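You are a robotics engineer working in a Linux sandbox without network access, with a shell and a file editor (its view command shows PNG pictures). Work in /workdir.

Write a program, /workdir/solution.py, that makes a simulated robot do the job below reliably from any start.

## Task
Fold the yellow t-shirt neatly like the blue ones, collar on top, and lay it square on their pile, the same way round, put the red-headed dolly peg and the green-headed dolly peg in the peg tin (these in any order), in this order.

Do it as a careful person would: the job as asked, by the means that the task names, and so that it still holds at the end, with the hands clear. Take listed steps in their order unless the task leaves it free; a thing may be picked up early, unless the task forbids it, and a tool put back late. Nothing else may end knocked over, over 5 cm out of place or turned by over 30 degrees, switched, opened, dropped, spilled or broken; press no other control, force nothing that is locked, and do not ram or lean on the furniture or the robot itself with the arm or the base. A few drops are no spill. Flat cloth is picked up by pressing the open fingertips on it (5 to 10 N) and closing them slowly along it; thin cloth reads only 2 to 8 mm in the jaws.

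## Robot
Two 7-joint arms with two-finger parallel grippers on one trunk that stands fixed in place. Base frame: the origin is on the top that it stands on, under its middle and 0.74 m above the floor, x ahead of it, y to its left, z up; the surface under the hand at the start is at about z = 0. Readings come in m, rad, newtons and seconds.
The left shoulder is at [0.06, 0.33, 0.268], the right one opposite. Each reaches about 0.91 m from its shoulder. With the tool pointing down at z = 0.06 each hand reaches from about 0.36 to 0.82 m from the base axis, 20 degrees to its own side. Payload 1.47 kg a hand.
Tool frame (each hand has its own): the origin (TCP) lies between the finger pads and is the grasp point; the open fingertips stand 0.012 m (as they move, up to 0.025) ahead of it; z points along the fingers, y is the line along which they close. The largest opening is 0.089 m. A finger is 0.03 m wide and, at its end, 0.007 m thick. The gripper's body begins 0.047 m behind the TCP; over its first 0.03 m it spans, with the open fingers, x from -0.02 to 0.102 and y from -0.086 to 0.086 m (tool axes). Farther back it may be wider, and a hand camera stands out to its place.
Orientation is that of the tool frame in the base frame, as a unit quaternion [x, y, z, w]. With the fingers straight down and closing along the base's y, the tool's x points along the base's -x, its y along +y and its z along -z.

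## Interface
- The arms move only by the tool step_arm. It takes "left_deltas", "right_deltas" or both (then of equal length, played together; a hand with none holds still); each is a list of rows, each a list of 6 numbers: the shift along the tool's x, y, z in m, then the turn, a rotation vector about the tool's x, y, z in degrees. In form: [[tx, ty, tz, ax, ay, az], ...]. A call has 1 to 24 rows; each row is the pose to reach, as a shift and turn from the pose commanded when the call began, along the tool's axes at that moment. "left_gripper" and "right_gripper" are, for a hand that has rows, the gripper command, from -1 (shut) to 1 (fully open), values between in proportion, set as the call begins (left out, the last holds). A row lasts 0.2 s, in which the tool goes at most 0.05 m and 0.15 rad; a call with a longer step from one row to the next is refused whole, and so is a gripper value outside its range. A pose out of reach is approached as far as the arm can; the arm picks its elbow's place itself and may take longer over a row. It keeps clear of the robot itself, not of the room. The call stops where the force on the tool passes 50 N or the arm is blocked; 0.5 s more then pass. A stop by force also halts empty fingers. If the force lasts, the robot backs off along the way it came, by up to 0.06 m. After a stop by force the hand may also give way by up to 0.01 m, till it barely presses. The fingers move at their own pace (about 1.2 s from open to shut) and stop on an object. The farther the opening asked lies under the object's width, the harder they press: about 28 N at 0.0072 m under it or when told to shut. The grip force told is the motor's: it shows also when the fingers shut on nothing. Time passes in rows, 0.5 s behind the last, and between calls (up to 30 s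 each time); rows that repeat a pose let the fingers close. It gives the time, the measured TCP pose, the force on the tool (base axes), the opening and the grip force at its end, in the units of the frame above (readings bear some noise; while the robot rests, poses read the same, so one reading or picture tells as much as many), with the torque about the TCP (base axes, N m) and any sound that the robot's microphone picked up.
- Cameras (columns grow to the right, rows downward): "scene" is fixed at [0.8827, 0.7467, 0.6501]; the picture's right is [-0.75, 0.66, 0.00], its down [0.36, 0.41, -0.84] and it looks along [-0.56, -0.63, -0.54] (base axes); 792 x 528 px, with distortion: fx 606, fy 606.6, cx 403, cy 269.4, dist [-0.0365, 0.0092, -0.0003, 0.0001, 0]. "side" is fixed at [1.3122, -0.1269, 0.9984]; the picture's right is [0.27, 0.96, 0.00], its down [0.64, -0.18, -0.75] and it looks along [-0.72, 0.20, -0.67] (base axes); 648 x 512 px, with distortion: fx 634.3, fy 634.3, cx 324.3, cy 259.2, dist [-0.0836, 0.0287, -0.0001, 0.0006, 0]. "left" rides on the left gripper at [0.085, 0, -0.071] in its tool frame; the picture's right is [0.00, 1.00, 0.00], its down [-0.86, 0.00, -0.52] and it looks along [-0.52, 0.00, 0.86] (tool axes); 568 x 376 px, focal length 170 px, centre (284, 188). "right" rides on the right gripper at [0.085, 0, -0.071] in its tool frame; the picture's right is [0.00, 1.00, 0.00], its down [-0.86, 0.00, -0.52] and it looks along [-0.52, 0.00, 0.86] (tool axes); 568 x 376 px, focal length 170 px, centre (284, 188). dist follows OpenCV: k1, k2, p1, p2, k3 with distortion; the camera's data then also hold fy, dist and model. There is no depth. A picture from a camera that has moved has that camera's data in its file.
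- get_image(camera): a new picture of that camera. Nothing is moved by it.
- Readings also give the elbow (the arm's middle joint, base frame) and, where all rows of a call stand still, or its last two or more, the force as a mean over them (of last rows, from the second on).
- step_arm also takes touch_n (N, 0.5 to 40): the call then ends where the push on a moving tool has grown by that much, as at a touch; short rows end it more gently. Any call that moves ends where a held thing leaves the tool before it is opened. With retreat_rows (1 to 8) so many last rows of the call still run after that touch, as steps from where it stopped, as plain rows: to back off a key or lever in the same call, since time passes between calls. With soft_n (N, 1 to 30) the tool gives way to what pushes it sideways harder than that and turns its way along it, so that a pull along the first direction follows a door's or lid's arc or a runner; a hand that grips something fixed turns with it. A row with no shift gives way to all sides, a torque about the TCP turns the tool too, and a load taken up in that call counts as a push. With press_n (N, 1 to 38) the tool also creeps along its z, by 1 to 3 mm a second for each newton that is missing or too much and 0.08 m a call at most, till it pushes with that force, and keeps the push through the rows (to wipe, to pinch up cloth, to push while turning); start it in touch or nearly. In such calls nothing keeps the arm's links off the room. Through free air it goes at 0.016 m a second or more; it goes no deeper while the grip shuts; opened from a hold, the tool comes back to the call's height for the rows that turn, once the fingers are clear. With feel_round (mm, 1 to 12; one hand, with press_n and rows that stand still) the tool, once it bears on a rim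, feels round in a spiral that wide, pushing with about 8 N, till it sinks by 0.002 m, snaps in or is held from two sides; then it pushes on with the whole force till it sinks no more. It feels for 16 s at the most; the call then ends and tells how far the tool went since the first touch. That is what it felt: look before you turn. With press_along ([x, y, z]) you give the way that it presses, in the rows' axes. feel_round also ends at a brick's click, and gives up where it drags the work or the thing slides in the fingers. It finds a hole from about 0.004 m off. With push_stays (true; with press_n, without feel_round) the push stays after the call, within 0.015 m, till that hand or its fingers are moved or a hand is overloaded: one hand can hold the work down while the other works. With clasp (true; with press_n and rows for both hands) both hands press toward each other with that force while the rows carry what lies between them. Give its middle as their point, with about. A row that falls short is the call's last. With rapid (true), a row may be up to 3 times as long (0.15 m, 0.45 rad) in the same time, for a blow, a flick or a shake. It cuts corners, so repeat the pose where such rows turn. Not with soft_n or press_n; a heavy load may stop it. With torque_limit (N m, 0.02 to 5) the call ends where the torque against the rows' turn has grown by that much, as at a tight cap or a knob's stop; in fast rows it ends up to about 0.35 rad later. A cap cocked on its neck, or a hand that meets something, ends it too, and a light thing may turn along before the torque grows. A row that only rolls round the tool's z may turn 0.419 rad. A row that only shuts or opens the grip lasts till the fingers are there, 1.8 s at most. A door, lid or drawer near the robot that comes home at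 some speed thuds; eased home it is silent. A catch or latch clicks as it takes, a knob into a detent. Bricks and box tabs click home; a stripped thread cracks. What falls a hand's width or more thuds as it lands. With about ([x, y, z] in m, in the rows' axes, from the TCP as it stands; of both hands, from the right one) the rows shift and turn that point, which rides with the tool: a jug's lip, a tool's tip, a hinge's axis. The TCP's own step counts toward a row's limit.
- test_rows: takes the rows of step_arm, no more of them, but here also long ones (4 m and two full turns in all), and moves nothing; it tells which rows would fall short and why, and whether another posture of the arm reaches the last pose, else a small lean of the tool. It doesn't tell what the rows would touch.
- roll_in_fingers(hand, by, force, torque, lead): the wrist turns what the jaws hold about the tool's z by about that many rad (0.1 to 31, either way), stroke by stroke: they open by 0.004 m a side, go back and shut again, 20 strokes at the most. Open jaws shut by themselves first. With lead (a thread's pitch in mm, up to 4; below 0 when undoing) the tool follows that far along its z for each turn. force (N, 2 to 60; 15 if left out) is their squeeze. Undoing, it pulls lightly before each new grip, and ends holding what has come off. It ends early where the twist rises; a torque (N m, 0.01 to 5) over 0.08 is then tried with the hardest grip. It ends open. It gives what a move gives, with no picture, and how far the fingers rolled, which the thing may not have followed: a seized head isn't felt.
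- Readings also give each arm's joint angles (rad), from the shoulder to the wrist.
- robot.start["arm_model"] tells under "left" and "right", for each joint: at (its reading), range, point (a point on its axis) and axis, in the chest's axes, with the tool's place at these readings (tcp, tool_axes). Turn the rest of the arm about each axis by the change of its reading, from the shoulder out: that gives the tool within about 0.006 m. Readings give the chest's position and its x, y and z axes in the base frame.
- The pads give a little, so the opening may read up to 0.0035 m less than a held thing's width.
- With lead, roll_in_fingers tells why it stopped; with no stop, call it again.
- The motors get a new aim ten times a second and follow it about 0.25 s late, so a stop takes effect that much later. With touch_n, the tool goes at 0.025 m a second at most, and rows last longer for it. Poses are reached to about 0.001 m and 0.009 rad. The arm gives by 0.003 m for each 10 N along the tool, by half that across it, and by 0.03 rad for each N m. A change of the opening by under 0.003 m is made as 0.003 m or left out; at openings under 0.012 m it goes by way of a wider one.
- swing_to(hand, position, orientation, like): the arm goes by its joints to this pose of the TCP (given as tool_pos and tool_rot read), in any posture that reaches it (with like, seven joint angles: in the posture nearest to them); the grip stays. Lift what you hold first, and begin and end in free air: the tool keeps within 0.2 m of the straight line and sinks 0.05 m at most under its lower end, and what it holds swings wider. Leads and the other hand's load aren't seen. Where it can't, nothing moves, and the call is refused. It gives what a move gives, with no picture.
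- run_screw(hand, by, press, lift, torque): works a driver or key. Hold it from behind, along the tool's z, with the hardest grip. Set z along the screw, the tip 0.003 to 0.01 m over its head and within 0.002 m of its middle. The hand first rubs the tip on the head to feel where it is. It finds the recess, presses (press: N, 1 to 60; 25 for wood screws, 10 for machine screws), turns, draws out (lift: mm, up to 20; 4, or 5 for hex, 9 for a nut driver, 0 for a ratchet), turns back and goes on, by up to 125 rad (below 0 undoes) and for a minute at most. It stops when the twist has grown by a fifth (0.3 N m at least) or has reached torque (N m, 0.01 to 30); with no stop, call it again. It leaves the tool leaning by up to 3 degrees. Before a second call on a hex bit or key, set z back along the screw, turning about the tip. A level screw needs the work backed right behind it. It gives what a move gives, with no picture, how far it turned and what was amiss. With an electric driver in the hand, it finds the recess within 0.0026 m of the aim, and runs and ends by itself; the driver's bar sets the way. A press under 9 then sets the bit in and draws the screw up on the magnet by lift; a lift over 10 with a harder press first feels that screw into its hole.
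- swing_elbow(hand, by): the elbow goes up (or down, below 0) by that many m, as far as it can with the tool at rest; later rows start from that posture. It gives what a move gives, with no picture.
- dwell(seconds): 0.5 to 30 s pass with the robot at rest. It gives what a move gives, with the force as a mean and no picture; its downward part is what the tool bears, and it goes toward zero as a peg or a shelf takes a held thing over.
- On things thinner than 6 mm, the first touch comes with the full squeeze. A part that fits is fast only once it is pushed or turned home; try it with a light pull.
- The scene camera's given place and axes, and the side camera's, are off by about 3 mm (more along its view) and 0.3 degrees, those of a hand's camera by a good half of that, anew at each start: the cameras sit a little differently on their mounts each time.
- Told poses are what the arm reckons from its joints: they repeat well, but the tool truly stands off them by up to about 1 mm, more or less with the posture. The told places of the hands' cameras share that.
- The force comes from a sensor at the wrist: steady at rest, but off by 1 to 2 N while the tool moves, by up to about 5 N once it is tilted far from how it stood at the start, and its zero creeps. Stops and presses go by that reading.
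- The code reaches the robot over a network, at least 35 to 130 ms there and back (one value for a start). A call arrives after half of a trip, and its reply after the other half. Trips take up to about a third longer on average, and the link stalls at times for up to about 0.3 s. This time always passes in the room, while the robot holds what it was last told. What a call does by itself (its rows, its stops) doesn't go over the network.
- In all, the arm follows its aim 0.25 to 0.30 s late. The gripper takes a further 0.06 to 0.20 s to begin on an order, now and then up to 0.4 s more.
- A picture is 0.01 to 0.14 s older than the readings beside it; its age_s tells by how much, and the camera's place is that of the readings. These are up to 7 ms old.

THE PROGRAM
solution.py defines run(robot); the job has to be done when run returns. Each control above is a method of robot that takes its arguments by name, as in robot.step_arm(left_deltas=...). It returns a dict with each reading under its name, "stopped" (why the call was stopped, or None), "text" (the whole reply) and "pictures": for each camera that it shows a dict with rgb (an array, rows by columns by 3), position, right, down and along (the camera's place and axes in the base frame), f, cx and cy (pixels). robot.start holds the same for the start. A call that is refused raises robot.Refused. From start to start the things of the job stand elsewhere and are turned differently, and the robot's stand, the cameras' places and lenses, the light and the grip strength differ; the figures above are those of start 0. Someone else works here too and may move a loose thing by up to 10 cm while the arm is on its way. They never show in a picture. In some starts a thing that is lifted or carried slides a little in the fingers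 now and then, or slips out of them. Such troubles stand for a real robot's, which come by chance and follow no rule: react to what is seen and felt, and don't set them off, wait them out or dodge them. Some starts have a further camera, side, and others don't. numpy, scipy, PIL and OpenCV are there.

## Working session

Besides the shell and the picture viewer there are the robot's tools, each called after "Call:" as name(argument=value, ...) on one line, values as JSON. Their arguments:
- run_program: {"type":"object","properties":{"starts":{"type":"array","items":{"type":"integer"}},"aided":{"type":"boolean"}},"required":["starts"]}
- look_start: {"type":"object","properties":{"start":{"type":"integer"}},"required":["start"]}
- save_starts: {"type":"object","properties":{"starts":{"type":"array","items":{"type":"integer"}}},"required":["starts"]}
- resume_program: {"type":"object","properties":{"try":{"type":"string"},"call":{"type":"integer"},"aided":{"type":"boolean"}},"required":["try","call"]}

Start 0 reads:
t: 0.0
left_tool_pos: [0.4638, 0.4779, 0.2898]
left_tool_rot: [0.0, 1.0, 0.0, 0.0]
left_contact_force: [0.0, 0.0, 0.0]
left_wrist_torque: [0.0, 0.0, 0.0]
left_width: 0.0887
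left_gripper_force: 0.0
left_joint angles: [-1.478, -0.328, 0.99, 2.032, 0.283, 1.304, 2.552]
left_elbow: [0.097, 0.2591, 0.5547]
right_tool_pos: [0.4613, -0.036, 0.3524]
right_tool_rot: [0.001, 1.0, 0.0, 0.001]
right_contact_force: [0.0, 0.0, 0.0]
right_wrist_torque: [0.0, 0.0, 0.0]
right_width: 0.0887
right_gripper_force: 0.2
right_joint angles: [0.492, 0.07, 0.147, 1.602, -0.01, 1.47, -2.499]
right_elbow: [0.1199, -0.2888, 0.557]
chest position: [0.0, -0.0, 0.268]
chest axes: [[1.0, 0.0, 0.0], [0.0, 1.0, 0.0], [0.0, 0.0, 1.0]]
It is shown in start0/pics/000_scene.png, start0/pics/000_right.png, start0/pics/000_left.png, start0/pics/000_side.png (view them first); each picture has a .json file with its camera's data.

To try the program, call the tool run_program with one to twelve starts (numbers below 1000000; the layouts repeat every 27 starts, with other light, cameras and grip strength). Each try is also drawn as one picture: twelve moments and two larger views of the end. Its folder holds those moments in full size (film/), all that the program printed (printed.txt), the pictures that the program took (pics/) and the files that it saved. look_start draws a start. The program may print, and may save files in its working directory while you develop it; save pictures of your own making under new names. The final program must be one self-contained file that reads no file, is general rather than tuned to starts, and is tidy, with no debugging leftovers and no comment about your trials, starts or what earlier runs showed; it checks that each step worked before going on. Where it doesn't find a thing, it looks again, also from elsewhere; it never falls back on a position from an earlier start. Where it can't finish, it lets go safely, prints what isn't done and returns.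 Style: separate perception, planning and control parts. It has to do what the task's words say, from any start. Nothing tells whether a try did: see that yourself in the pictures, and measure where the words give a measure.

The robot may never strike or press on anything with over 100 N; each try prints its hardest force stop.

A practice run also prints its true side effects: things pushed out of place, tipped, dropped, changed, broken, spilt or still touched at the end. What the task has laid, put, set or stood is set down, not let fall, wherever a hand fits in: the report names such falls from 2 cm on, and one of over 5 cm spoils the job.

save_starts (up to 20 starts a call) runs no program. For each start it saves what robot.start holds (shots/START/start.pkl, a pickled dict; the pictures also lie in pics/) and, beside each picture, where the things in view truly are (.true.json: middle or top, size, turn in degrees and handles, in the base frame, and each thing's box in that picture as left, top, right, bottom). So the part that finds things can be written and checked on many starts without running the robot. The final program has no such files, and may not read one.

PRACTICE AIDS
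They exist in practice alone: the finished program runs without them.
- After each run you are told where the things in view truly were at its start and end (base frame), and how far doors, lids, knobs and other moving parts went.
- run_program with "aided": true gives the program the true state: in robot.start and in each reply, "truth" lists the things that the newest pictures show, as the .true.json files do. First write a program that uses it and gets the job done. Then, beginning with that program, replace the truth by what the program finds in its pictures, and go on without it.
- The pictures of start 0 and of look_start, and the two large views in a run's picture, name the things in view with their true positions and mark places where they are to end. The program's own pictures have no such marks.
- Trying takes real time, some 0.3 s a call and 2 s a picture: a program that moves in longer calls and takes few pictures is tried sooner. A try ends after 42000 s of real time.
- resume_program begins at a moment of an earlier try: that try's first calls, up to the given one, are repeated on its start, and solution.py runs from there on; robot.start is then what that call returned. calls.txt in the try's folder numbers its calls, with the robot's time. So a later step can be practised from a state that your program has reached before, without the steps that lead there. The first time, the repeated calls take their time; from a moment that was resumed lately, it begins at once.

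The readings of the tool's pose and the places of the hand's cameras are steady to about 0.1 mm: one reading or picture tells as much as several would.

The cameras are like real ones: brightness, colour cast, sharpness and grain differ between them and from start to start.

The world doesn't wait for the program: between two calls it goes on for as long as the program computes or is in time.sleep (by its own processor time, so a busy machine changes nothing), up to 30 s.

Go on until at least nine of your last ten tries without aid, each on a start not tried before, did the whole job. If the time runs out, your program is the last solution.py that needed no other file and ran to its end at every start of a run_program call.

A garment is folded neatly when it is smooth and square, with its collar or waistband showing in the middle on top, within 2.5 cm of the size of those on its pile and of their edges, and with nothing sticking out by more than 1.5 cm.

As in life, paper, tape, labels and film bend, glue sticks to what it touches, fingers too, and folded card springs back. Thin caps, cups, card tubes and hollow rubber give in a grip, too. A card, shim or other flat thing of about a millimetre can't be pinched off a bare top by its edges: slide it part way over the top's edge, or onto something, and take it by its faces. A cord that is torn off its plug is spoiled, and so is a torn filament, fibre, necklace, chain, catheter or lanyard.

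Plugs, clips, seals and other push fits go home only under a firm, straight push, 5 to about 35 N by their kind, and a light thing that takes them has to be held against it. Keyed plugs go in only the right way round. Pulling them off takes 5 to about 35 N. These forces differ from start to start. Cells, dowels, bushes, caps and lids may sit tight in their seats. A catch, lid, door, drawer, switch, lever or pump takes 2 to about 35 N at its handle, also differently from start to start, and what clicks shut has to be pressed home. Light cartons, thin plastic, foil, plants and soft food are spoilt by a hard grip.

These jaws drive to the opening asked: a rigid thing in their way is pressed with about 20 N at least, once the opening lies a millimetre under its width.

```bash
cd /workdir; ls -laR . | head -50; cat start0/pics/*.json; nproc; free -g; python3 -c "import numpy, scipy, cv2, PIL; print(numpy.__version__, scipy.__version__, cv2.__version__, PIL.__version__)"; pip list 2>/dev/null
```

```text
.:
total 16
drwxr-xr-x  4 agent agent 4096 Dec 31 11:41 .
drwxr-xr-x 22 root  root  4096 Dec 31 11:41 ..
drwxr-xr-x  2 agent agent 4096 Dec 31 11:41 pics
drwxr-xr-x  3 agent agent 4096 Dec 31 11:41 start0

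./pics:
total 8
drwxr-xr-x 2 agent agent 4096 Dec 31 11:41 .
drwxr-xr-x 4 agent agent 4096 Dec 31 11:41 ..

./start0:
total 12
drwxr-xr-x 3 agent agent 4096 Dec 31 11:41 .
drwxr-xr-x 4 agent agent 4096 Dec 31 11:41 ..
drwxr-xr-x 2 agent agent 4096 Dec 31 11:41 pics

./start0/pics:
total 1636
drwxr-xr-x 2 agent agent   4096 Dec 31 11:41 .
drwxr-xr-x 3 agent agent   4096 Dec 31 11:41 ..
-rw-r--r-- 1 agent agent    195 Jan  1  1970 000_left.json
-rw-r--r-- 1 agent agent 304730 Jan  1  1970 000_left.png
-rw-r--r-- 1 agent agent    198 Jan  1  1970 000_right.json
-rw-r--r-- 1 agent agent 342736 Jan  1  1970 000_right.png
-rw-r--r-- 1 agent agent    274 Jan  1  1970 000_scene.json
-rw-r--r-- 1 agent agent 539661 Jan  1  1970 000_scene.png
-rw-r--r-- 1 agent agent    277 Jan  1  1970 000_side.json
-rw-r--r-- 1 agent agent 458404 Jan  1  1970 000_side.png
{"position": [0.3785, 0.4767, 0.3595], "right": [0.0006, 1.0, 0.0002], "down": [0.8549, -0.0006, 0.5188], "along": [0.5188, -0.0002, -0.8549], "f": 170.3, "cx": 284.0, "cy": 188.0, "age_s": 0.05}{"position": [0.3766, -0.0352, 0.4233], "right": [0.0014, 1.0, -0.0005], "down": [0.8545, -0.0009, 0.5194], "along": [0.5194, -0.0011, -0.8545], "f": 170.3, "cx": 284.0, "cy": 188.0, "age_s": 0.054}{"position": [0.8827, 0.7467, 0.6501], "right": [-0.7494, 0.6621, 0.0], "down": [0.36, 0.4074, -0.8393], "along": [-0.5558, -0.629, -0.5436], "f": 606.0, "cx": 403.0, "cy": 269.4, "fy": 606.6, "dist": [-0.0365, 0.0092, -0.0003, 0.0001, 0], "model": "radial", "age_s": 0.056}{"position": [1.3122, -0.1269, 0.9984], "right": [0.2684, 0.9633, 0.0], "down": [0.6409, -0.1786, -0.7466], "along": [-0.7192, 0.2004, -0.6653], "f": 634.3, "cx": 324.3, "cy": 259.2, "fy": 634.3, "dist": [-0.0836, 0.0287, -0.0001, 0.0006, 0], "model": "radial", "age_s": 0.041}2
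               total        used        free      shared  buff/cache   available
Mem:               3           0           3           0           0           3
Swap:              0           0           0
2.3.5 1.16.1 4.12.0 12.3.0
```

View /workdir/start0/pics/000_scene.png

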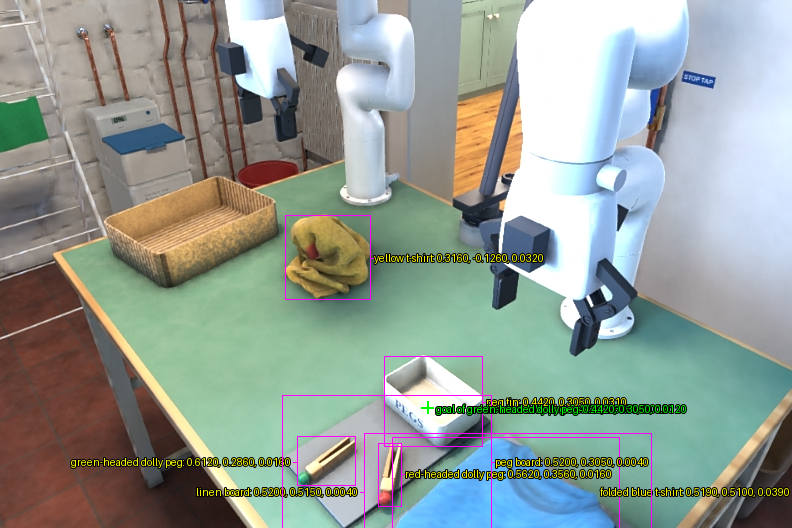

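View /workdir/start0/pics/000_side.png

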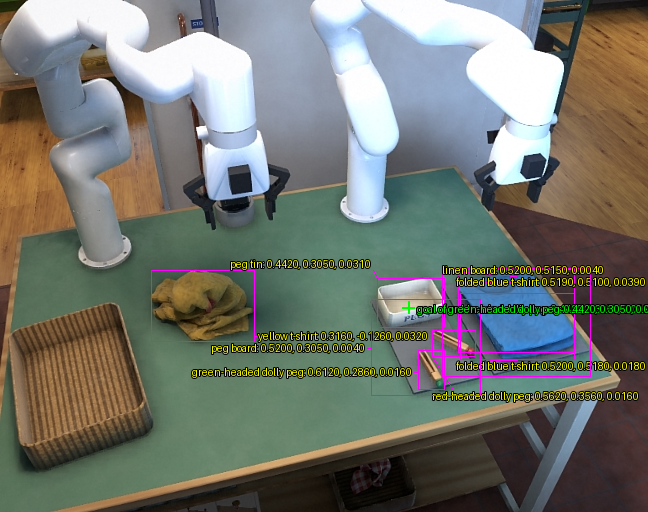

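View /workdir/start0/pics/000_left.png

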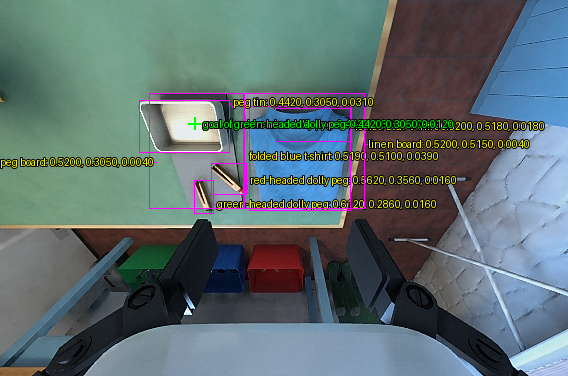

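View /workdir/start0/pics/000_right.png

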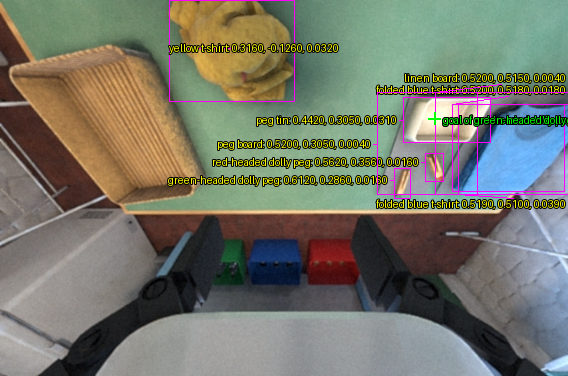

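Call:
save_starts(starts=[0,1,2,3,4,5,6,7,8,9,10,11,12,13,14,15,16,17,18,19])

```text
shots/0: start.pkl, pics/000_scene.true.json, pics/000_right.true.json, pics/000_left.true.json, pics/000_side.true.json
shots/1: start.pkl, pics/000_scene.true.json, pics/000_right.true.json, pics/000_left.true.json, pics/000_side.true.json
shots/2: start.pkl, pics/000_scene.true.json, pics/000_right.true.json, pics/000_left.true.json, pics/000_side.true.json
shots/3: start.pkl, pics/000_scene.true.json, pics/000_right.true.json, pics/000_left.true.json, pics/000_side.true.json
shots/4: start.pkl, pics/000_scene.true.json, pics/000_right.true.json, pics/000_left.true.json, pics/000_side.true.json
shots/5: start.pkl, pics/000_scene.true.json, pics/000_right.true.json, pics/000_left.true.json, pics/000_side.true.json
shots/6: start.pkl, pics/000_scene.true.json, pics/000_right.true.json, pics/000_left.true.json, pics/000_side.true.json
shots/7: start.pkl, pics/000_scene.true.json, pics/000_right.true.json, pics/000_left.true.json, pics/000_side.true.json
shots/8: start.pkl, pics/000_scene.true.json, pics/000_right.true.json, pics/000_left.true.json, pics/000_side.true.json
shots/9: start.pkl, pics/000_scene.true.json, pics/000_right.true.json, pics/000_left.true.json, pics/000_side.true.json
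shots/10: start.pkl, pics/000_scene.true.json, pics/000_right.true.json, pics/000_left.true.json, pics/000_side.true.json
shots/11: start.pkl, pics/000_scene.true.json, pics/000_right.true.json, pics/000_left.true.json, pics/000_side.true.json
shots/12: start.pkl, pics/000_scene.true.json, pics/000_right.true.json, pics/000_left.true.json, pics/000_side.true.json
shots/13: start.pkl, pics/000_scene.true.json, pics/000_right.true.json, pics/000_left.true.json, pics/000_side.true.json
shots/14: start.pkl, pics/000_scene.true.json, pics/000_right.true.json, pics/000_left.true.json, pics/000_side.true.json
shots/15: start.pkl, pics/000_scene.true.json, pics/000_right.true.json, pics/000_left.true.json, pics/000_side.true.json
shots/16: start.pkl, pics/000_scene.true.json, pics/000_right.true.json, pics/000_left.true.json, pics/000_side.true.json
shots/17: start.pkl, pics/000_scene.true.json, pics/000_right.true.json, pics/000_left.true.json, pics/000_side.true.json
shots/18: start.pkl, pics/000_scene.true.json, pics/000_right.true.json, pics/000_left.true.json, pics/000_side.true.json
shots/19: start.pkl, pics/000_scene.true.json, pics/000_right.true.json, pics/000_left.true.json, pics/000_side.true.json
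```

```bash
cd /workdir; ls -R . | head -60
```

```text
.:
pics
shots
start0

./pics:

./shots:
0
1
10
11
12
13
14
15
16
17
18
19
2
3
4
5
6
7
8
9

./shots/0:
pics
start.pkl

./shots/0/pics:
000_left.json
000_left.png
000_left.true.json
000_right.json
000_right.png
000_right.true.json
000_scene.json
000_scene.png
000_scene.true.json
000_side.json
000_side.png
000_side.true.json

./shots/1:
pics
start.pkl

./shots/1/pics:
000_left.json
000_left.png
000_left.true.json
000_right.json
000_right.png
000_right.true.json
000_scene.json
000_scene.png
```

Call:
save_starts(starts=[20,21,22,23,24,25,26,27,28,29,30,31,32,33,34,35,36,37,38,39])

```text
shots/20: start.pkl, pics/000_scene.true.json, pics/000_right.true.json, pics/000_left.true.json, pics/000_side.true.json
shots/21: start.pkl, pics/000_scene.true.json, pics/000_right.true.json, pics/000_left.true.json, pics/000_side.true.json
shots/22: start.pkl, pics/000_scene.true.json, pics/000_right.true.json, pics/000_left.true.json, pics/000_side.true.json
shots/23: start.pkl, pics/000_scene.true.json, pics/000_right.true.json, pics/000_left.true.json, pics/000_side.true.json
shots/24: start.pkl, pics/000_scene.true.json, pics/000_right.true.json, pics/000_left.true.json, pics/000_side.true.json
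shots/25: start.pkl, pics/000_scene.true.json, pics/000_right.true.json, pics/000_left.true.json, pics/000_side.true.json
shots/26: start.pkl, pics/000_scene.true.json, pics/000_right.true.json, pics/000_left.true.json, pics/000_side.true.json
shots/27: start.pkl, pics/000_scene.true.json, pics/000_right.true.json, pics/000_left.true.json, pics/000_side.true.json
shots/28: start.pkl, pics/000_scene.true.json, pics/000_right.true.json, pics/000_left.true.json, pics/000_side.true.json
shots/29: start.pkl, pics/000_scene.true.json, pics/000_right.true.json, pics/000_left.true.json, pics/000_side.true.json
shots/30: start.pkl, pics/000_scene.true.json, pics/000_right.true.json, pics/000_left.true.json, pics/000_side.true.json
shots/31: start.pkl, pics/000_scene.true.json, pics/000_right.true.json, pics/000_left.true.json, pics/000_side.true.json
shots/32: start.pkl, pics/000_scene.true.json, pics/000_right.true.json, pics/000_left.true.json, pics/000_side.true.json
shots/33: start.pkl, pics/000_scene.true.json, pics/000_right.true.json, pics/000_left.true.json, pics/000_side.true.json
shots/34: start.pkl, pics/000_scene.true.json, pics/000_right.true.json, pics/000_left.true.json, pics/000_side.true.json
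shots/35: start.pkl, pics/000_scene.true.json, pics/000_right.true.json, pics/000_left.true.json, pics/000_side.true.json
shots/36: start.pkl, pics/000_scene.true.json, pics/000_right.true.json, pics/000_left.true.json, pics/000_side.true.json
shots/37: start.pkl, pics/000_scene.true.json, pics/000_right.true.json, pics/000_left.true.json, pics/000_side.true.json
shots/38: start.pkl, pics/000_scene.true.json, pics/000_right.true.json, pics/000_left.true.json, pics/000_side.true.json
shots/39: start.pkl, pics/000_scene.true.json, pics/000_right.true.json, pics/000_left.true.json, pics/000_side.true.json
```

View /workdir/tmp/a.png

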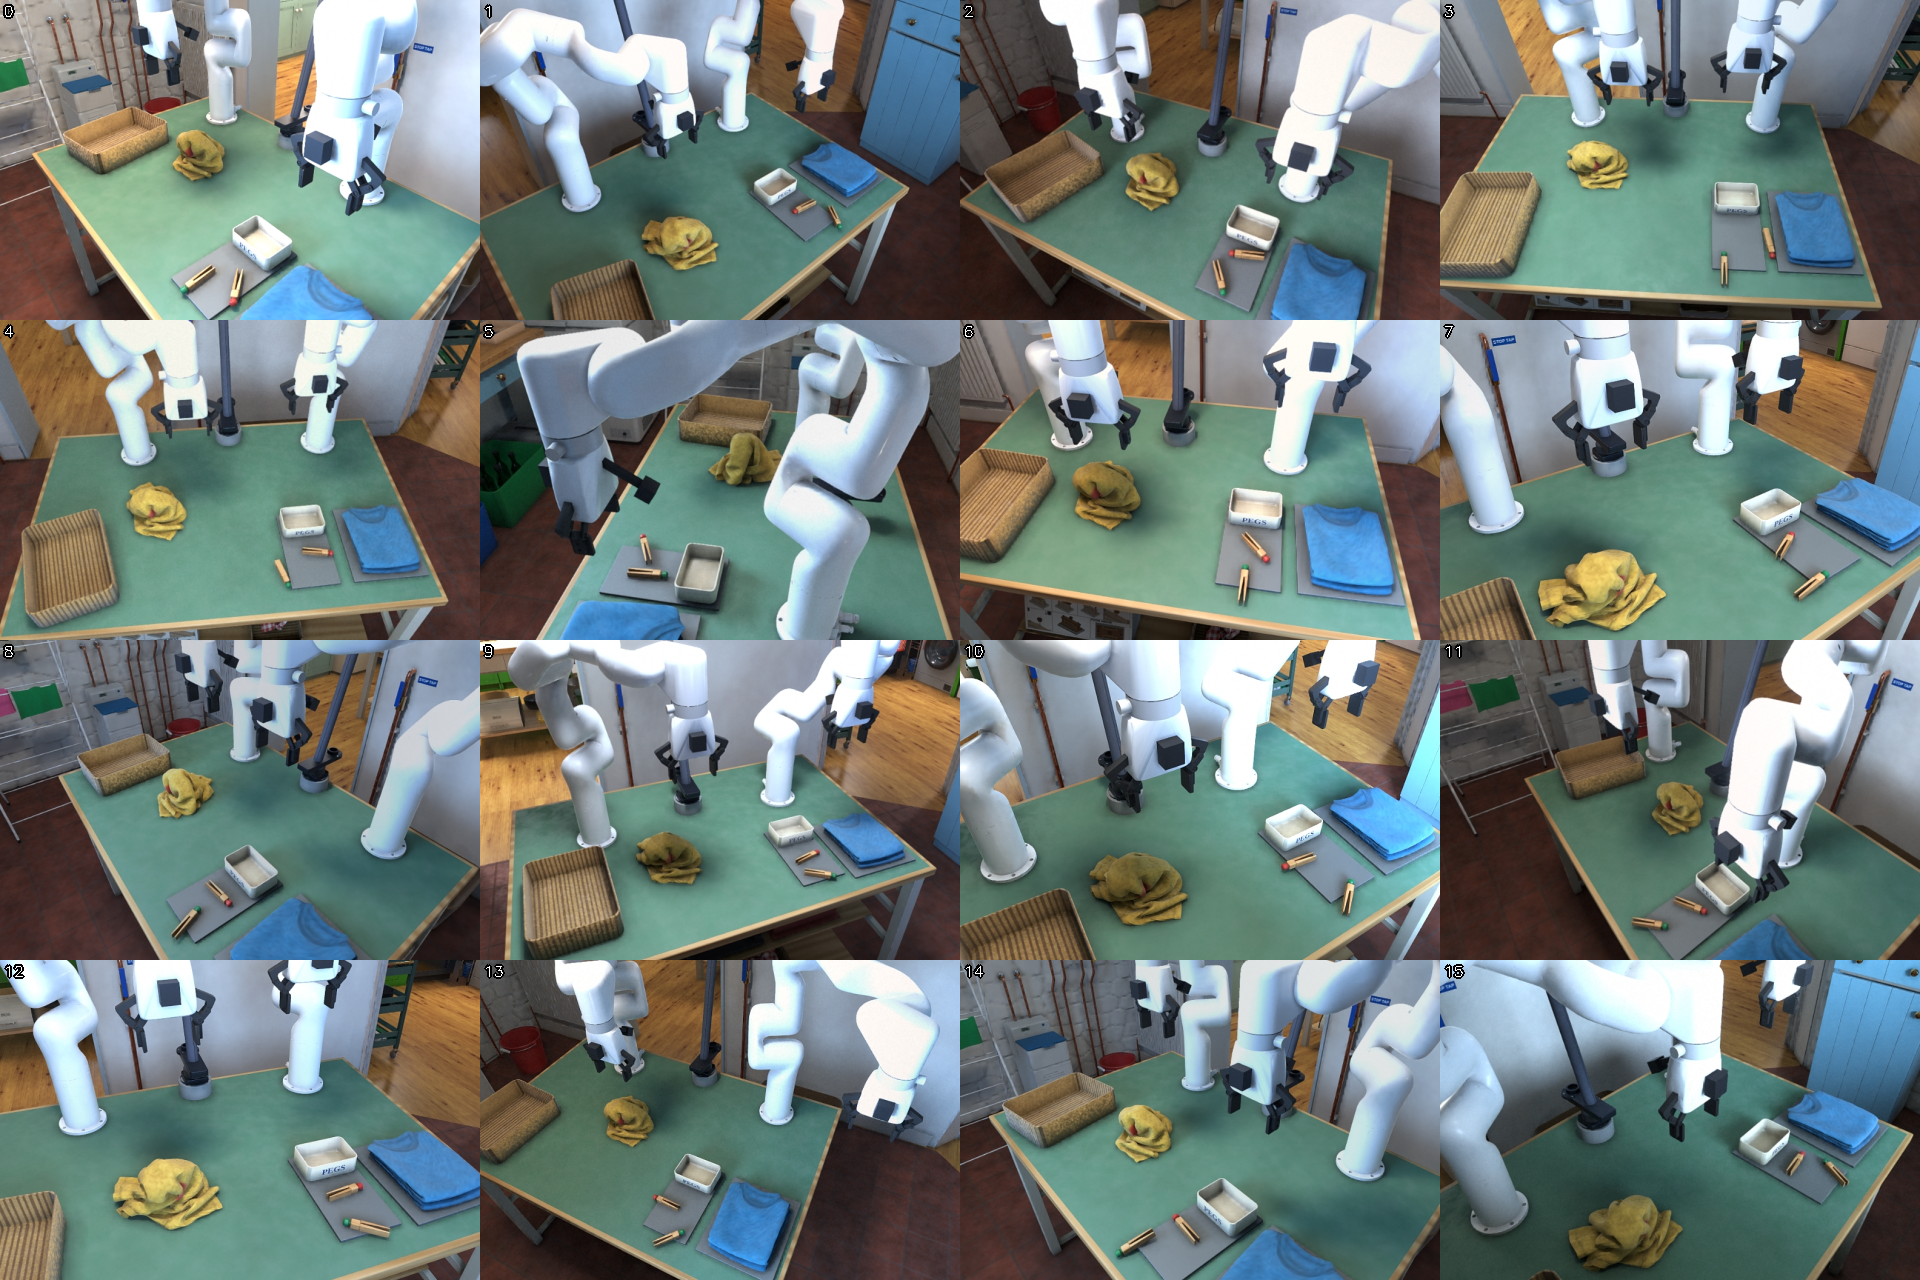

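```bash
cd /workdir; python3 - <<'E'
import sys; sys.path.insert(0,'dev')
from mont import *
import json,glob,pickle
ims=[];lab=[]
for i in range(27):
    th={}
    for f in sorted(glob.glob(f'shots/{i}/pics/*.true.json')):
        for t in json.load(open(f))['things']:
            if 'centre' in t: th[t['name']]=t
    y=th['yellow t-shirt']; c=np.array(y['centre'])
    n=np.array(y['neck'])-c; a=np.arctan2(n[1],n[0])
    R=np.array([[np.cos(a),np.sin(a)],[-np.sin(a),np.cos(a)]])
    print(i,round(np.degrees(a)),y['top_z'],[(R@(np.array(p)-c)[:2]).round(3).tolist() for p in y['own_corners']], np.linalg.norm(n[:2]).round(3))
    if 'ironing basket' in th: print('    ',th['ironing basket'])
    s=pickle.load(open(f'shots/{i}/start.pkl','rb'))
    print('     ',s['left_tool_pos'],s['right_tool_pos'],s['pictures']['side']['position'],{k:p['rgb'].shape[:2] for k,p in s['pictures'].items()}, s['pictures']['left']['f'])
for i in [7,12,10,15,6,2]:
  for cam in ['scene','right']:
    t=[t for t in json.load(open(f'shots/{i}/pics/000_{cam}.true.json'))['things'] if t['name']=='yellow t-shirt']
    if not t: continue
    b=t[0]['box']; im=cv2.imread(f'shots/{i}/pics/000_{cam}.png')
    ims.append(im[max(0,b[1]-10):b[3]+10,max(0,b[0]-10):b[2]+10]);lab.append(f'{i}{cam}')
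cv2.imwrite('tmp/a.png',montage(ims,4,450,lab))
E
```

```text
0 -97 0.111 [[-0.075, -0.026], [-0.007, 0.001], [0.074, -0.083], [-0.073, 0.06]] 0.088
      [0.4638, 0.4779, 0.2898] [0.4613, -0.036, 0.3524] [ 1.3122 -0.1269  0.9984] {'scene': (528, 792), 'right': (376, 568), 'left': (376, 568), 'side': (512, 648)} 170.3
1 -119 0.111 [[-0.076, -0.025], [-0.008, 0.001], [0.073, -0.083], [-0.074, 0.061]] 0.087
      [0.4543, 0.2932, 0.3127] [0.369, -0.1315, 0.3145] [1.3125 0.0848 1.0125] {'scene': (528, 792), 'right': (376, 568), 'left': (376, 568), 'side': (512, 648)} 170.3
2 -109 0.111 [[-0.075, -0.024], [-0.007, 0.002], [0.073, -0.083], [-0.073, 0.061]] 0.088
     {'name': 'ironing basket', 'centre': [0.384, -0.399, 0.04], 'size': [0.29, 0.22, 0.08], 'yaw': 165.0, 'tilt': 0, 'foot_top_z': [0.0, 0.08], 'box': [293, 487, 443, 525]}
      [0.3645, 0.3374, 0.3094] [0.3849, -0.075, 0.3166] [ 0.3142 -0.6116  0.7474] {'scene': (528, 792), 'right': (376, 568), 'left': (376, 568), 'side': (512, 648)} 170.3
3 -96 0.111 [[-0.075, -0.026], [-0.008, 0.001], [0.075, -0.083], [-0.074, 0.06]] 0.087
      [0.3403, 0.1931, 0.3498] [0.3828, -0.0831, 0.3348] [0.966  0.6818 1.0661] {'scene': (528, 792), 'right': (376, 568), 'left': (376, 568), 'side': (512, 648)} 170.3
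4 -118 0.111 [[-0.075, -0.027], [-0.007, 0.001], [0.075, -0.083], [-0.074, 0.059]] 0.087
      [0.3351, 0.202, 0.3763] [0.3735, -0.1177, 0.3554] [0.6828 0.5884 0.7064] {'scene': (528, 792), 'right': (376, 568), 'left': (376, 568), 'side': (512, 648)} 170.3
5 -125 0.111 [[-0.076, -0.026], [-0.007, 0.001], [0.075, -0.083], [-0.074, 0.059]] 0.087
     {'name': 'ironing basket', 'centre': [0.343, -0.408, 0.04], 'size': [0.29, 0.22, 0.08], 'yaw': 174.0, 'tilt': 0, 'foot_top_z': [0.0, 0.08], 'box': [-9, 199, 166, 334]}
      [0.419, 0.3864, 0.2728] [0.3805, -0.0894, 0.305] [0.85   0.4192 0.6892] {'scene': (528, 792), 'right': (376, 568), 'left': (376, 568), 'side': (512, 648)} 170.3
6 -116 0.111 [[-0.076, -0.025], [-0.007, 0.001], [0.074, -0.083], [-0.073, 0.06]] 0.088
     {'name': 'ironing basket', 'centre': [0.383, -0.406, 0.04], 'size': [0.29, 0.22, 0.08], 'yaw': 177.0, 'tilt': 0, 'foot_top_z': [0.0, 0.08], 'box': [22, 358, 197, 525]}
      [0.3352, 0.3188, 0.3685] [0.3867, -0.0597, 0.2764] [ 1.1159 -0.4339  0.9247] {'scene': (528, 792), 'right': (376, 568), 'left': (376, 568), 'side': (512, 648)} 170.3
7 -85 0.111 [[-0.076, -0.025], [-0.007, 0.002], [0.075, -0.083], [-0.074, 0.06]] 0.087
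     {'name': 'ironing basket', 'centre': [0.501, -0.476, 0.04], 'size': [0.29, 0.22, 0.08], 'yaw': 178.0, 'tilt': 0, 'foot_top_z': [0.0, 0.08], 'box': [6, 105, 194, 234]}
      [0.4295, 0.1722, 0.2865] [0.4311, -0.1687, 0.3065] [0.7888 0.575  0.6815] {'scene': (528, 792), 'right': (376, 568), 'left': (376, 568), 'side': (512, 648)} 170.3
8 -120 0.111 [[-0.076, -0.024], [-0.007, 0.002], [0.074, -0.084], [-0.073, 0.061]] 0.087
      [0.3563, 0.1624, 0.3377] [0.3806, -0.0908, 0.3746] [ 1.2412 -0.5264  0.8695] {'scene': (528, 792), 'right': (376, 568), 'left': (376, 568), 'side': (512, 648)} 170.3
9 -123 0.111 [[-0.075, -0.026], [-0.008, 0.001], [0.074, -0.083], [-0.074, 0.059]] 0.087
      [0.3727, 0.3485, 0.3715] [0.382, -0.0867, 0.3666] [ 0.5388 -0.6175  0.6649] {'scene': (528, 792), 'right': (376, 568), 'left': (376, 568), 'side': (512, 648)} 170.3
10 -120 0.111 [[-0.076, -0.024], [-0.008, 0.001], [0.073, -0.083], [-0.073, 0.061]] 0.087
     {'name': 'ironing basket', 'centre': [0.409, -0.355, 0.04], 'size': [0.29, 0.22, 0.08], 'yaw': 178.0, 'tilt': 0, 'foot_top_z': [0.0, 0.08], 'box': [43, 188, 205, 312]}
      [0.3785, 0.3328, 0.3513] [0.3864, -0.0657, 0.3218] [0.8771 0.4659 0.7417] {'scene': (528, 792), 'right': (376, 568), 'left': (376, 568), 'side': (512, 648)} 170.3
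11 -98 0.111 [[-0.076, -0.026], [-0.008, 0.001], [0.073, -0.084], [-0.074, 0.059]] 0.087
      [0.3892, 0.463, 0.2917] [0.3894, 0.0376, 0.3585] [ 1.2684 -0.0988  0.9013] {'scene': (528, 792), 'right': (376, 568), 'left': (376, 568), 'side': (512, 648)} 170.3
12 -83 0.111 [[-0.076, -0.026], [-0.008, 0.001], [0.074, -0.083], [-0.074, 0.06]] 0.087
      [0.3505, 0.1736, 0.3714] [0.3765, -0.1113, 0.3426] [0.7412 0.4212 0.8603] {'scene': (528, 792), 'right': (376, 568), 'left': (376, 568), 'side': (512, 648)} 170.3
13 -99 0.111 [[-0.076, -0.025], [-0.007, 0.002], [0.073, -0.083], [-0.074, 0.061]] 0.087
      [0.3311, 0.6244, 0.3268] [0.3814, -0.0879, 0.2885] [ 1.2814 -0.0118  1.1901] {'scene': (528, 792), 'right': (376, 568), 'left': (376, 568), 'side': (512, 648)} 170.3
14 -97 0.111 [[-0.076, -0.026], [-0.007, 0.001], [0.074, -0.083], [-0.073, 0.06]] 0.088
      [0.4091, 0.2175, 0.268] [0.3654, -0.1408, 0.3442] [ 1.1456 -0.5923  0.9352] {'scene': (528, 792), 'right': (376, 568), 'left': (376, 568), 'side': (512, 648)} 170.3
15 -89 0.111 [[-0.075, -0.025], [-0.007, 0.001], [0.074, -0.084], [-0.073, 0.06]] 0.087
      [0.3489, 0.3041, 0.3593] [0.3901, -0.0322, 0.2766] [ 1.1182 -0.0418  1.1282] {'scene': (528, 792), 'right': (376, 568), 'left': (376, 568), 'side': (512, 648)} 170.3
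16 -93 0.111 [[-0.076, -0.026], [-0.008, 0.002], [0.074, -0.083], [-0.074, 0.06]] 0.087
      [0.4021, 0.4545, 0.3405] [0.3877, 0.0529, 0.3643] [ 0.7793 -0.363   0.6708] {'scene': (528, 792), 'right': (376, 568), 'left': (376, 568), 'side': (512, 648)} 170.3
17 -105 0.111 [[-0.076, -0.024], [-0.008, 0.002], [0.073, -0.084], [-0.074, 0.061]] 0.087
     {'name': 'ironing basket', 'centre': [0.509, -0.479, 0.04], 'size': [0.29, 0.22, 0.08], 'yaw': 175.0, 'tilt': 0, 'foot_top_z': [0.0, 0.08], 'box': [98, 452, 269, 526]}
      [0.4318, 0.1676, 0.2732] [0.4403, -0.1424, 0.2719] [ 0.7152 -0.5194  0.7209] {'scene': (528, 792), 'right': (376, 568), 'left': (376, 568), 'side': (512, 648)} 170.3
18 -102 0.111 [[-0.075, -0.025], [-0.007, 0.002], [0.074, -0.083], [-0.073, 0.061]] 0.088
      [0.4292, 0.3138, 0.294] [0.3868, -0.0623, 0.3061] [-0.2023  0.3764  0.8518] {'scene': (528, 792), 'right': (376, 568), 'left': (376, 568), 'side': (512, 648)} 170.3
19 -120 0.111 [[-0.076, -0.024], [-0.008, 0.002], [0.073, -0.083], [-0.073, 0.061]] 0.087
      [0.3385, 0.6176, 0.3535] [0.3631, -0.1471, 0.3557] [ 0.6161 -0.4422  0.9029] {'scene': (528, 792), 'right': (376, 568), 'left': (376, 568), 'side': (512, 648)} 170.3
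20 -91 0.111 [[-0.075, -0.026], [-0.007, 0.001], [0.075, -0.083], [-0.074, 0.059]] 0.087
      [0.3976, 0.2366, 0.3225] [0.3766, -0.1074, 0.3424] [1.1043 0.1622 0.6328] {'scene': (528, 792), 'right': (376, 568), 'left': (376, 568), 'side': (512, 648)} 170.3
21 -120 0.111 [[-0.075, -0.024], [-0.007, 0.002], [0.073, -0.083], [-0.073, 0.061]] 0.087
      [0.3454, 0.1846, 0.3585] [0.3578, -0.16, 0.3635] [0.7478 0.6436 1.1174] {'scene': (528, 792), 'right': (376, 568), 'left': (376, 568), 'side': (512, 648)} 170.3
22 -113 0.111 [[-0.075, -0.025], [-0.007, 0.001], [0.074, -0.083], [-0.073, 0.06]] 0.087
      [0.3186, 0.2276, 0.374] [0.3778, -0.1045, 0.3557] [ 0.7575 -0.4423  0.7375] {'scene': (528, 792), 'right': (376, 568), 'left': (376, 568), 'side': (512, 648)} 170.3
23 -130 0.111 [[-0.075, -0.024], [-0.007, 0.002], [0.074, -0.083], [-0.073, 0.06]] 0.087
      [0.4197, 0.1948, 0.2956] [0.3637, -0.144, 0.3765] [0.2445 0.749  0.6119] {'scene': (528, 792), 'right': (376, 568), 'left': (376, 568), 'side': (512, 648)} 170.3
24 -112 0.111 [[-0.076, -0.026], [-0.007, 0.002], [0.074, -0.084], [-0.073, 0.06]] 0.087
      [0.3458, 0.3074, 0.3728] [0.4629, 0.0031, 0.3272] [-0.3542  0.2782  0.8003] {'scene': (528, 792), 'right': (376, 568), 'left': (376, 568), 'side': (512, 648)} 170.3
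25 -127 0.111 [[-0.075, -0.025], [-0.007, 0.001], [0.074, -0.083], [-0.073, 0.06]] 0.088
     {'name': 'ironing basket', 'centre': [0.474, -0.436, 0.04], 'size': [0.29, 0.22, 0.08], 'yaw': -179.0, 'tilt': 0, 'foot_top_z': [0.0, 0.08], 'box': [15, 431, 213, 525]}
      [0.4491, 0.3373, 0.2897] [0.4795, -0.1086, 0.2719] [ 0.7794 -0.3406  0.8405] {'scene': (528, 792), 'right': (376, 568), 'left': (376, 568), 'side': (512, 648)} 170.3
26 -92 0.111 [[-0.076, -0.026], [-0.008, 0.001], [0.074, -0.084], [-0.074, 0.059]] 0.087
      [0.4204, 0.3283, 0.3562] [0.3872, -0.0588, 0.2993] [ 0.7936 -0.2058  0.8794] {'scene': (528, 792), 'right': (376, 568), 'left': (376, 568), 'side': (512, 648)} 170.3
```

View /workdir/tmp/a.png

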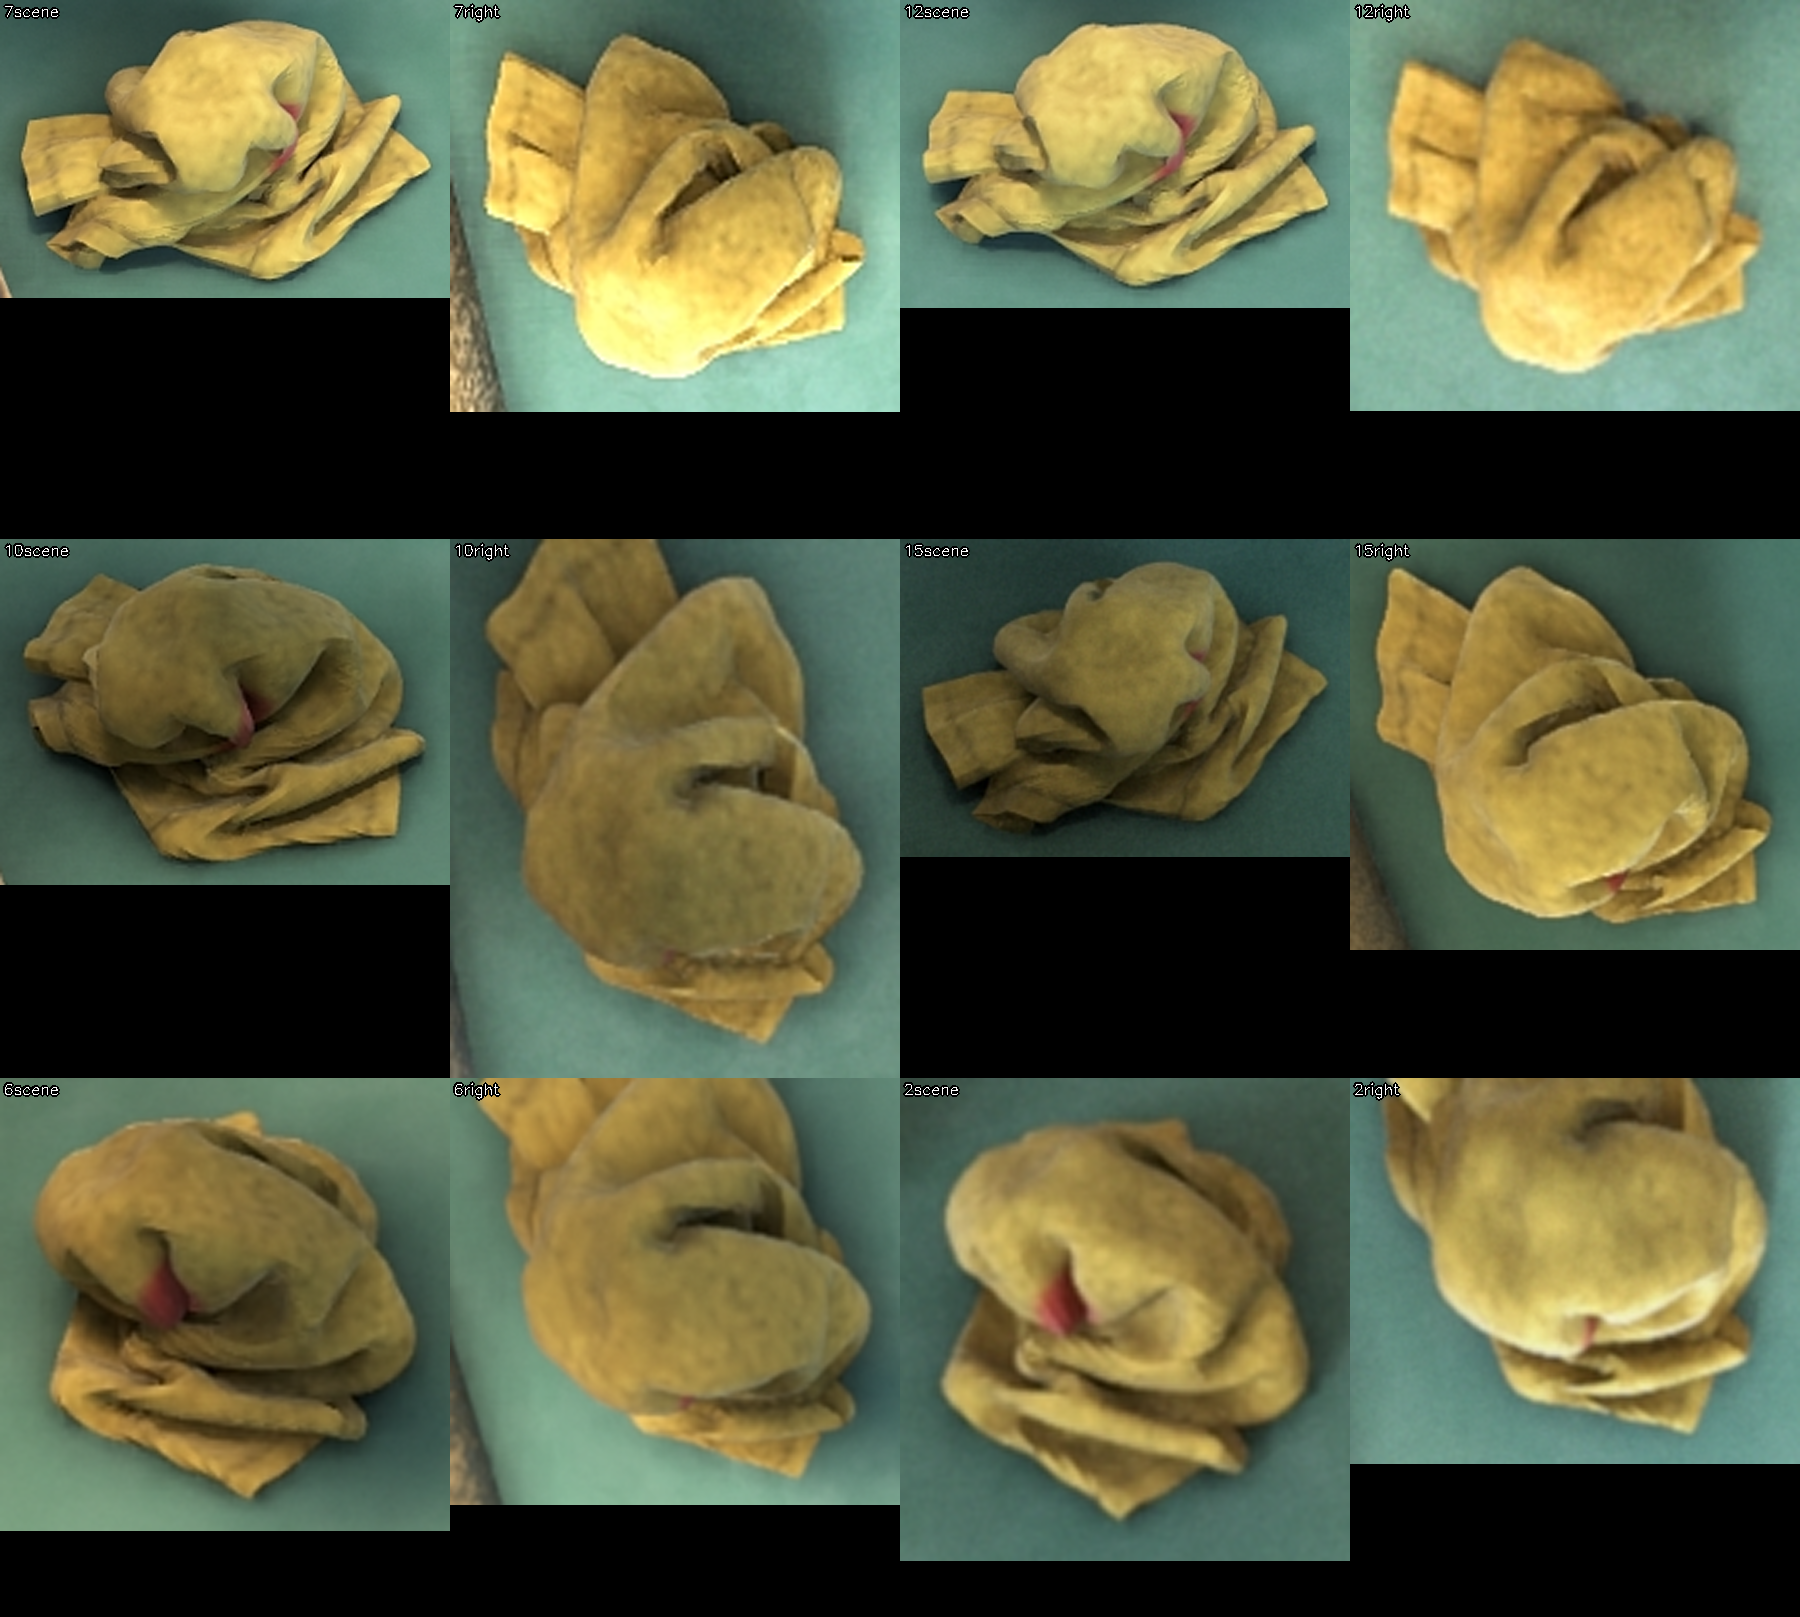

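```bash
cd /workdir; cat > dev/base0.py <<'E'
import numpy as np, cv2, time, pickle
from scipy.spatial.transform import Rotation as Rot

DOWN = np.array([[-1.,0,0],[0,1,0],[0,0,-1]])
def rz(d): return Rot.from_euler('z', d, degrees=True).as_matrix()
def ry(d): return Rot.from_euler('y', d, degrees=True).as_matrix()
def rx(d): return Rot.from_euler('x', d, degrees=True).as_matrix()
def down(yaw=0, pitch=0, roll=0): return rz(yaw) @ ry(pitch) @ rx(roll) @ DOWN

class Bot:
    def __init__(s, robot):
        s.r = robot; s.last = robot.start; s.n = 0; s.t0=time.time()
    def pose(s, h):
        return np.array(s.last[h+'_tool_pos']), Rot.from_quat(s.last[h+'_tool_rot']).as_matrix()
    def log(s, tag):
        l=s.last
        print(f"[{time.time()-s.t0:.0f}s t={l['t']:.1f}] {tag}", *[f"{h[0]}:{np.round(l[h+'_tool_pos'],3)} F{np.round(l[h+'_contact_force'],1)} w{l[h+'_width']:.4f}" for h in ('left','right')], l['stopped'] or '', flush=True)
    def rows(s, h, poses):
        p0,R0 = s.pose(h)
        return [list(map(float,np.r_[R0.T@(p-p0), np.degrees(Rot.from_matrix(R0.T@R).as_rotvec())])) for p,R in poses]
    def play(s, paths, grip=None, tag='play', **kw):
        n = len(next(iter(paths.values())))
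        for i in range(0,n,24):
            a = {h+'_deltas': s.rows(h,P[i:i+24]) for h,P in paths.items()}
            if grip is not None:
                for h in paths:
                    g = grip.get(h) if isinstance(grip,dict) else grip
                    if g is not None: a[h+'_gripper']=g
            s.last = s.r.step_arm(**a, **kw); s.log(tag)
            if s.last['stopped']: break
        return s.last
    def go(s, step=0.04, grip=None, hold=0, tag='go', turn=0.13, **kw):
        goals = {h:kw.pop(h) for h in ('left','right') if h in kw}
        ways={}
        for h,g in goals.items():
            g = g if isinstance(g,list) else [g]
            w=[s.pose(h)]
            for p,R in g: w.append((w[-1][0] if p is None else np.array(p,float), w[-1][1] if R is None else R))
            ways[h]=w
        paths={h:[] for h in ways}
        for k in range(len(next(iter(ways.values())))-1):
            n=1
            for w in ways.values():
                n=max(n,int(np.ceil(np.linalg.norm(w[k+1][0]-w[k][0])/step)),int(np.ceil(Rot.from_matrix(w[k][1].T@w[k+1][1]).magnitude()/turn)))
            for h,w in ways.items():
                rv=Rot.from_matrix(w[k][1].T@w[k+1][1]).as_rotvec()
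                paths[h]+=[(w[k][0]+(w[k+1][0]-w[k][0])*i/n, w[k][1]@Rot.from_rotvec(rv*i/n).as_matrix()) for i in range(1,n+1)]
        for h in paths: paths[h]+=[paths[h][-1]]*hold
        return s.play(paths,grip,tag,**kw)
    def still(s, hands, n=1, grip=None, tag='still', **kw):
        return s.play({h:[s.pose(h)]*n for h in hands},grip,tag,**kw)
    def shot(s, cam, tag=''):
        r = s.r.get_image(camera=cam)
        p = r['pictures'][cam]
        if 'truth' in r:
            for t in r['truth'] if isinstance(r['truth'],list) else r['truth']['things']:
                if t['name'].startswith('yellow'): print('   truth',t)
        s.n+=1
        print(f'   [{time.time()-s.t0:.0f}s] shot {s.n} {cam} {tag}',flush=True)
        return p
def truth(rep,name):
    T=rep['truth'] if isinstance(rep['truth'],list) else rep['truth']['things']
    return [t for t in T if t['name']==name and 'centre' in t][0]
E
cat > dev/e1.py <<'E'
def run(robot):
    b=Bot(robot)
    y=truth(robot.start,'yellow t-shirt'); print(y)
    c=np.array(y['own_corners'][3]); cen=np.array(y['centre'])
    b.go(left=([0.50,0.51,0.15],down()),right=([cen[0]+0.03,cen[1],0.22],down()))
    print(b.last['text']); print(b.last.keys(), b.last['pictures'].keys())
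    b.shot('left'); b.shot('right')
    d=cen-c; d[2]=0; d/=np.linalg.norm(d)
    g=c+0.015*d
    b.go(left=([0.45,0.35,0.3],down()),right=([g[0],g[1],0.06],down(-25)),grip={'right':0.0})
    b.shot('right')
    b.go(right=([g[0],g[1],0.0],None),step=0.01,touch_n=4)
    print(b.last['text'])
    b.still(['right'],8,grip=-1,press_n=7)
    print(b.last['text'])
    b.shot('right')
    b.go(right=[([g[0],g[1],0.2],None),([0.4,-0.1,0.65],None)])
    b.shot('scene');b.shot('side');b.shot('right')
    b.last=robot.dwell(seconds=2); b.log('dwell')
    b.shot('side')
E
cat dev/base0.py dev/e1.py > solution.py
```

```text
(no output)
```

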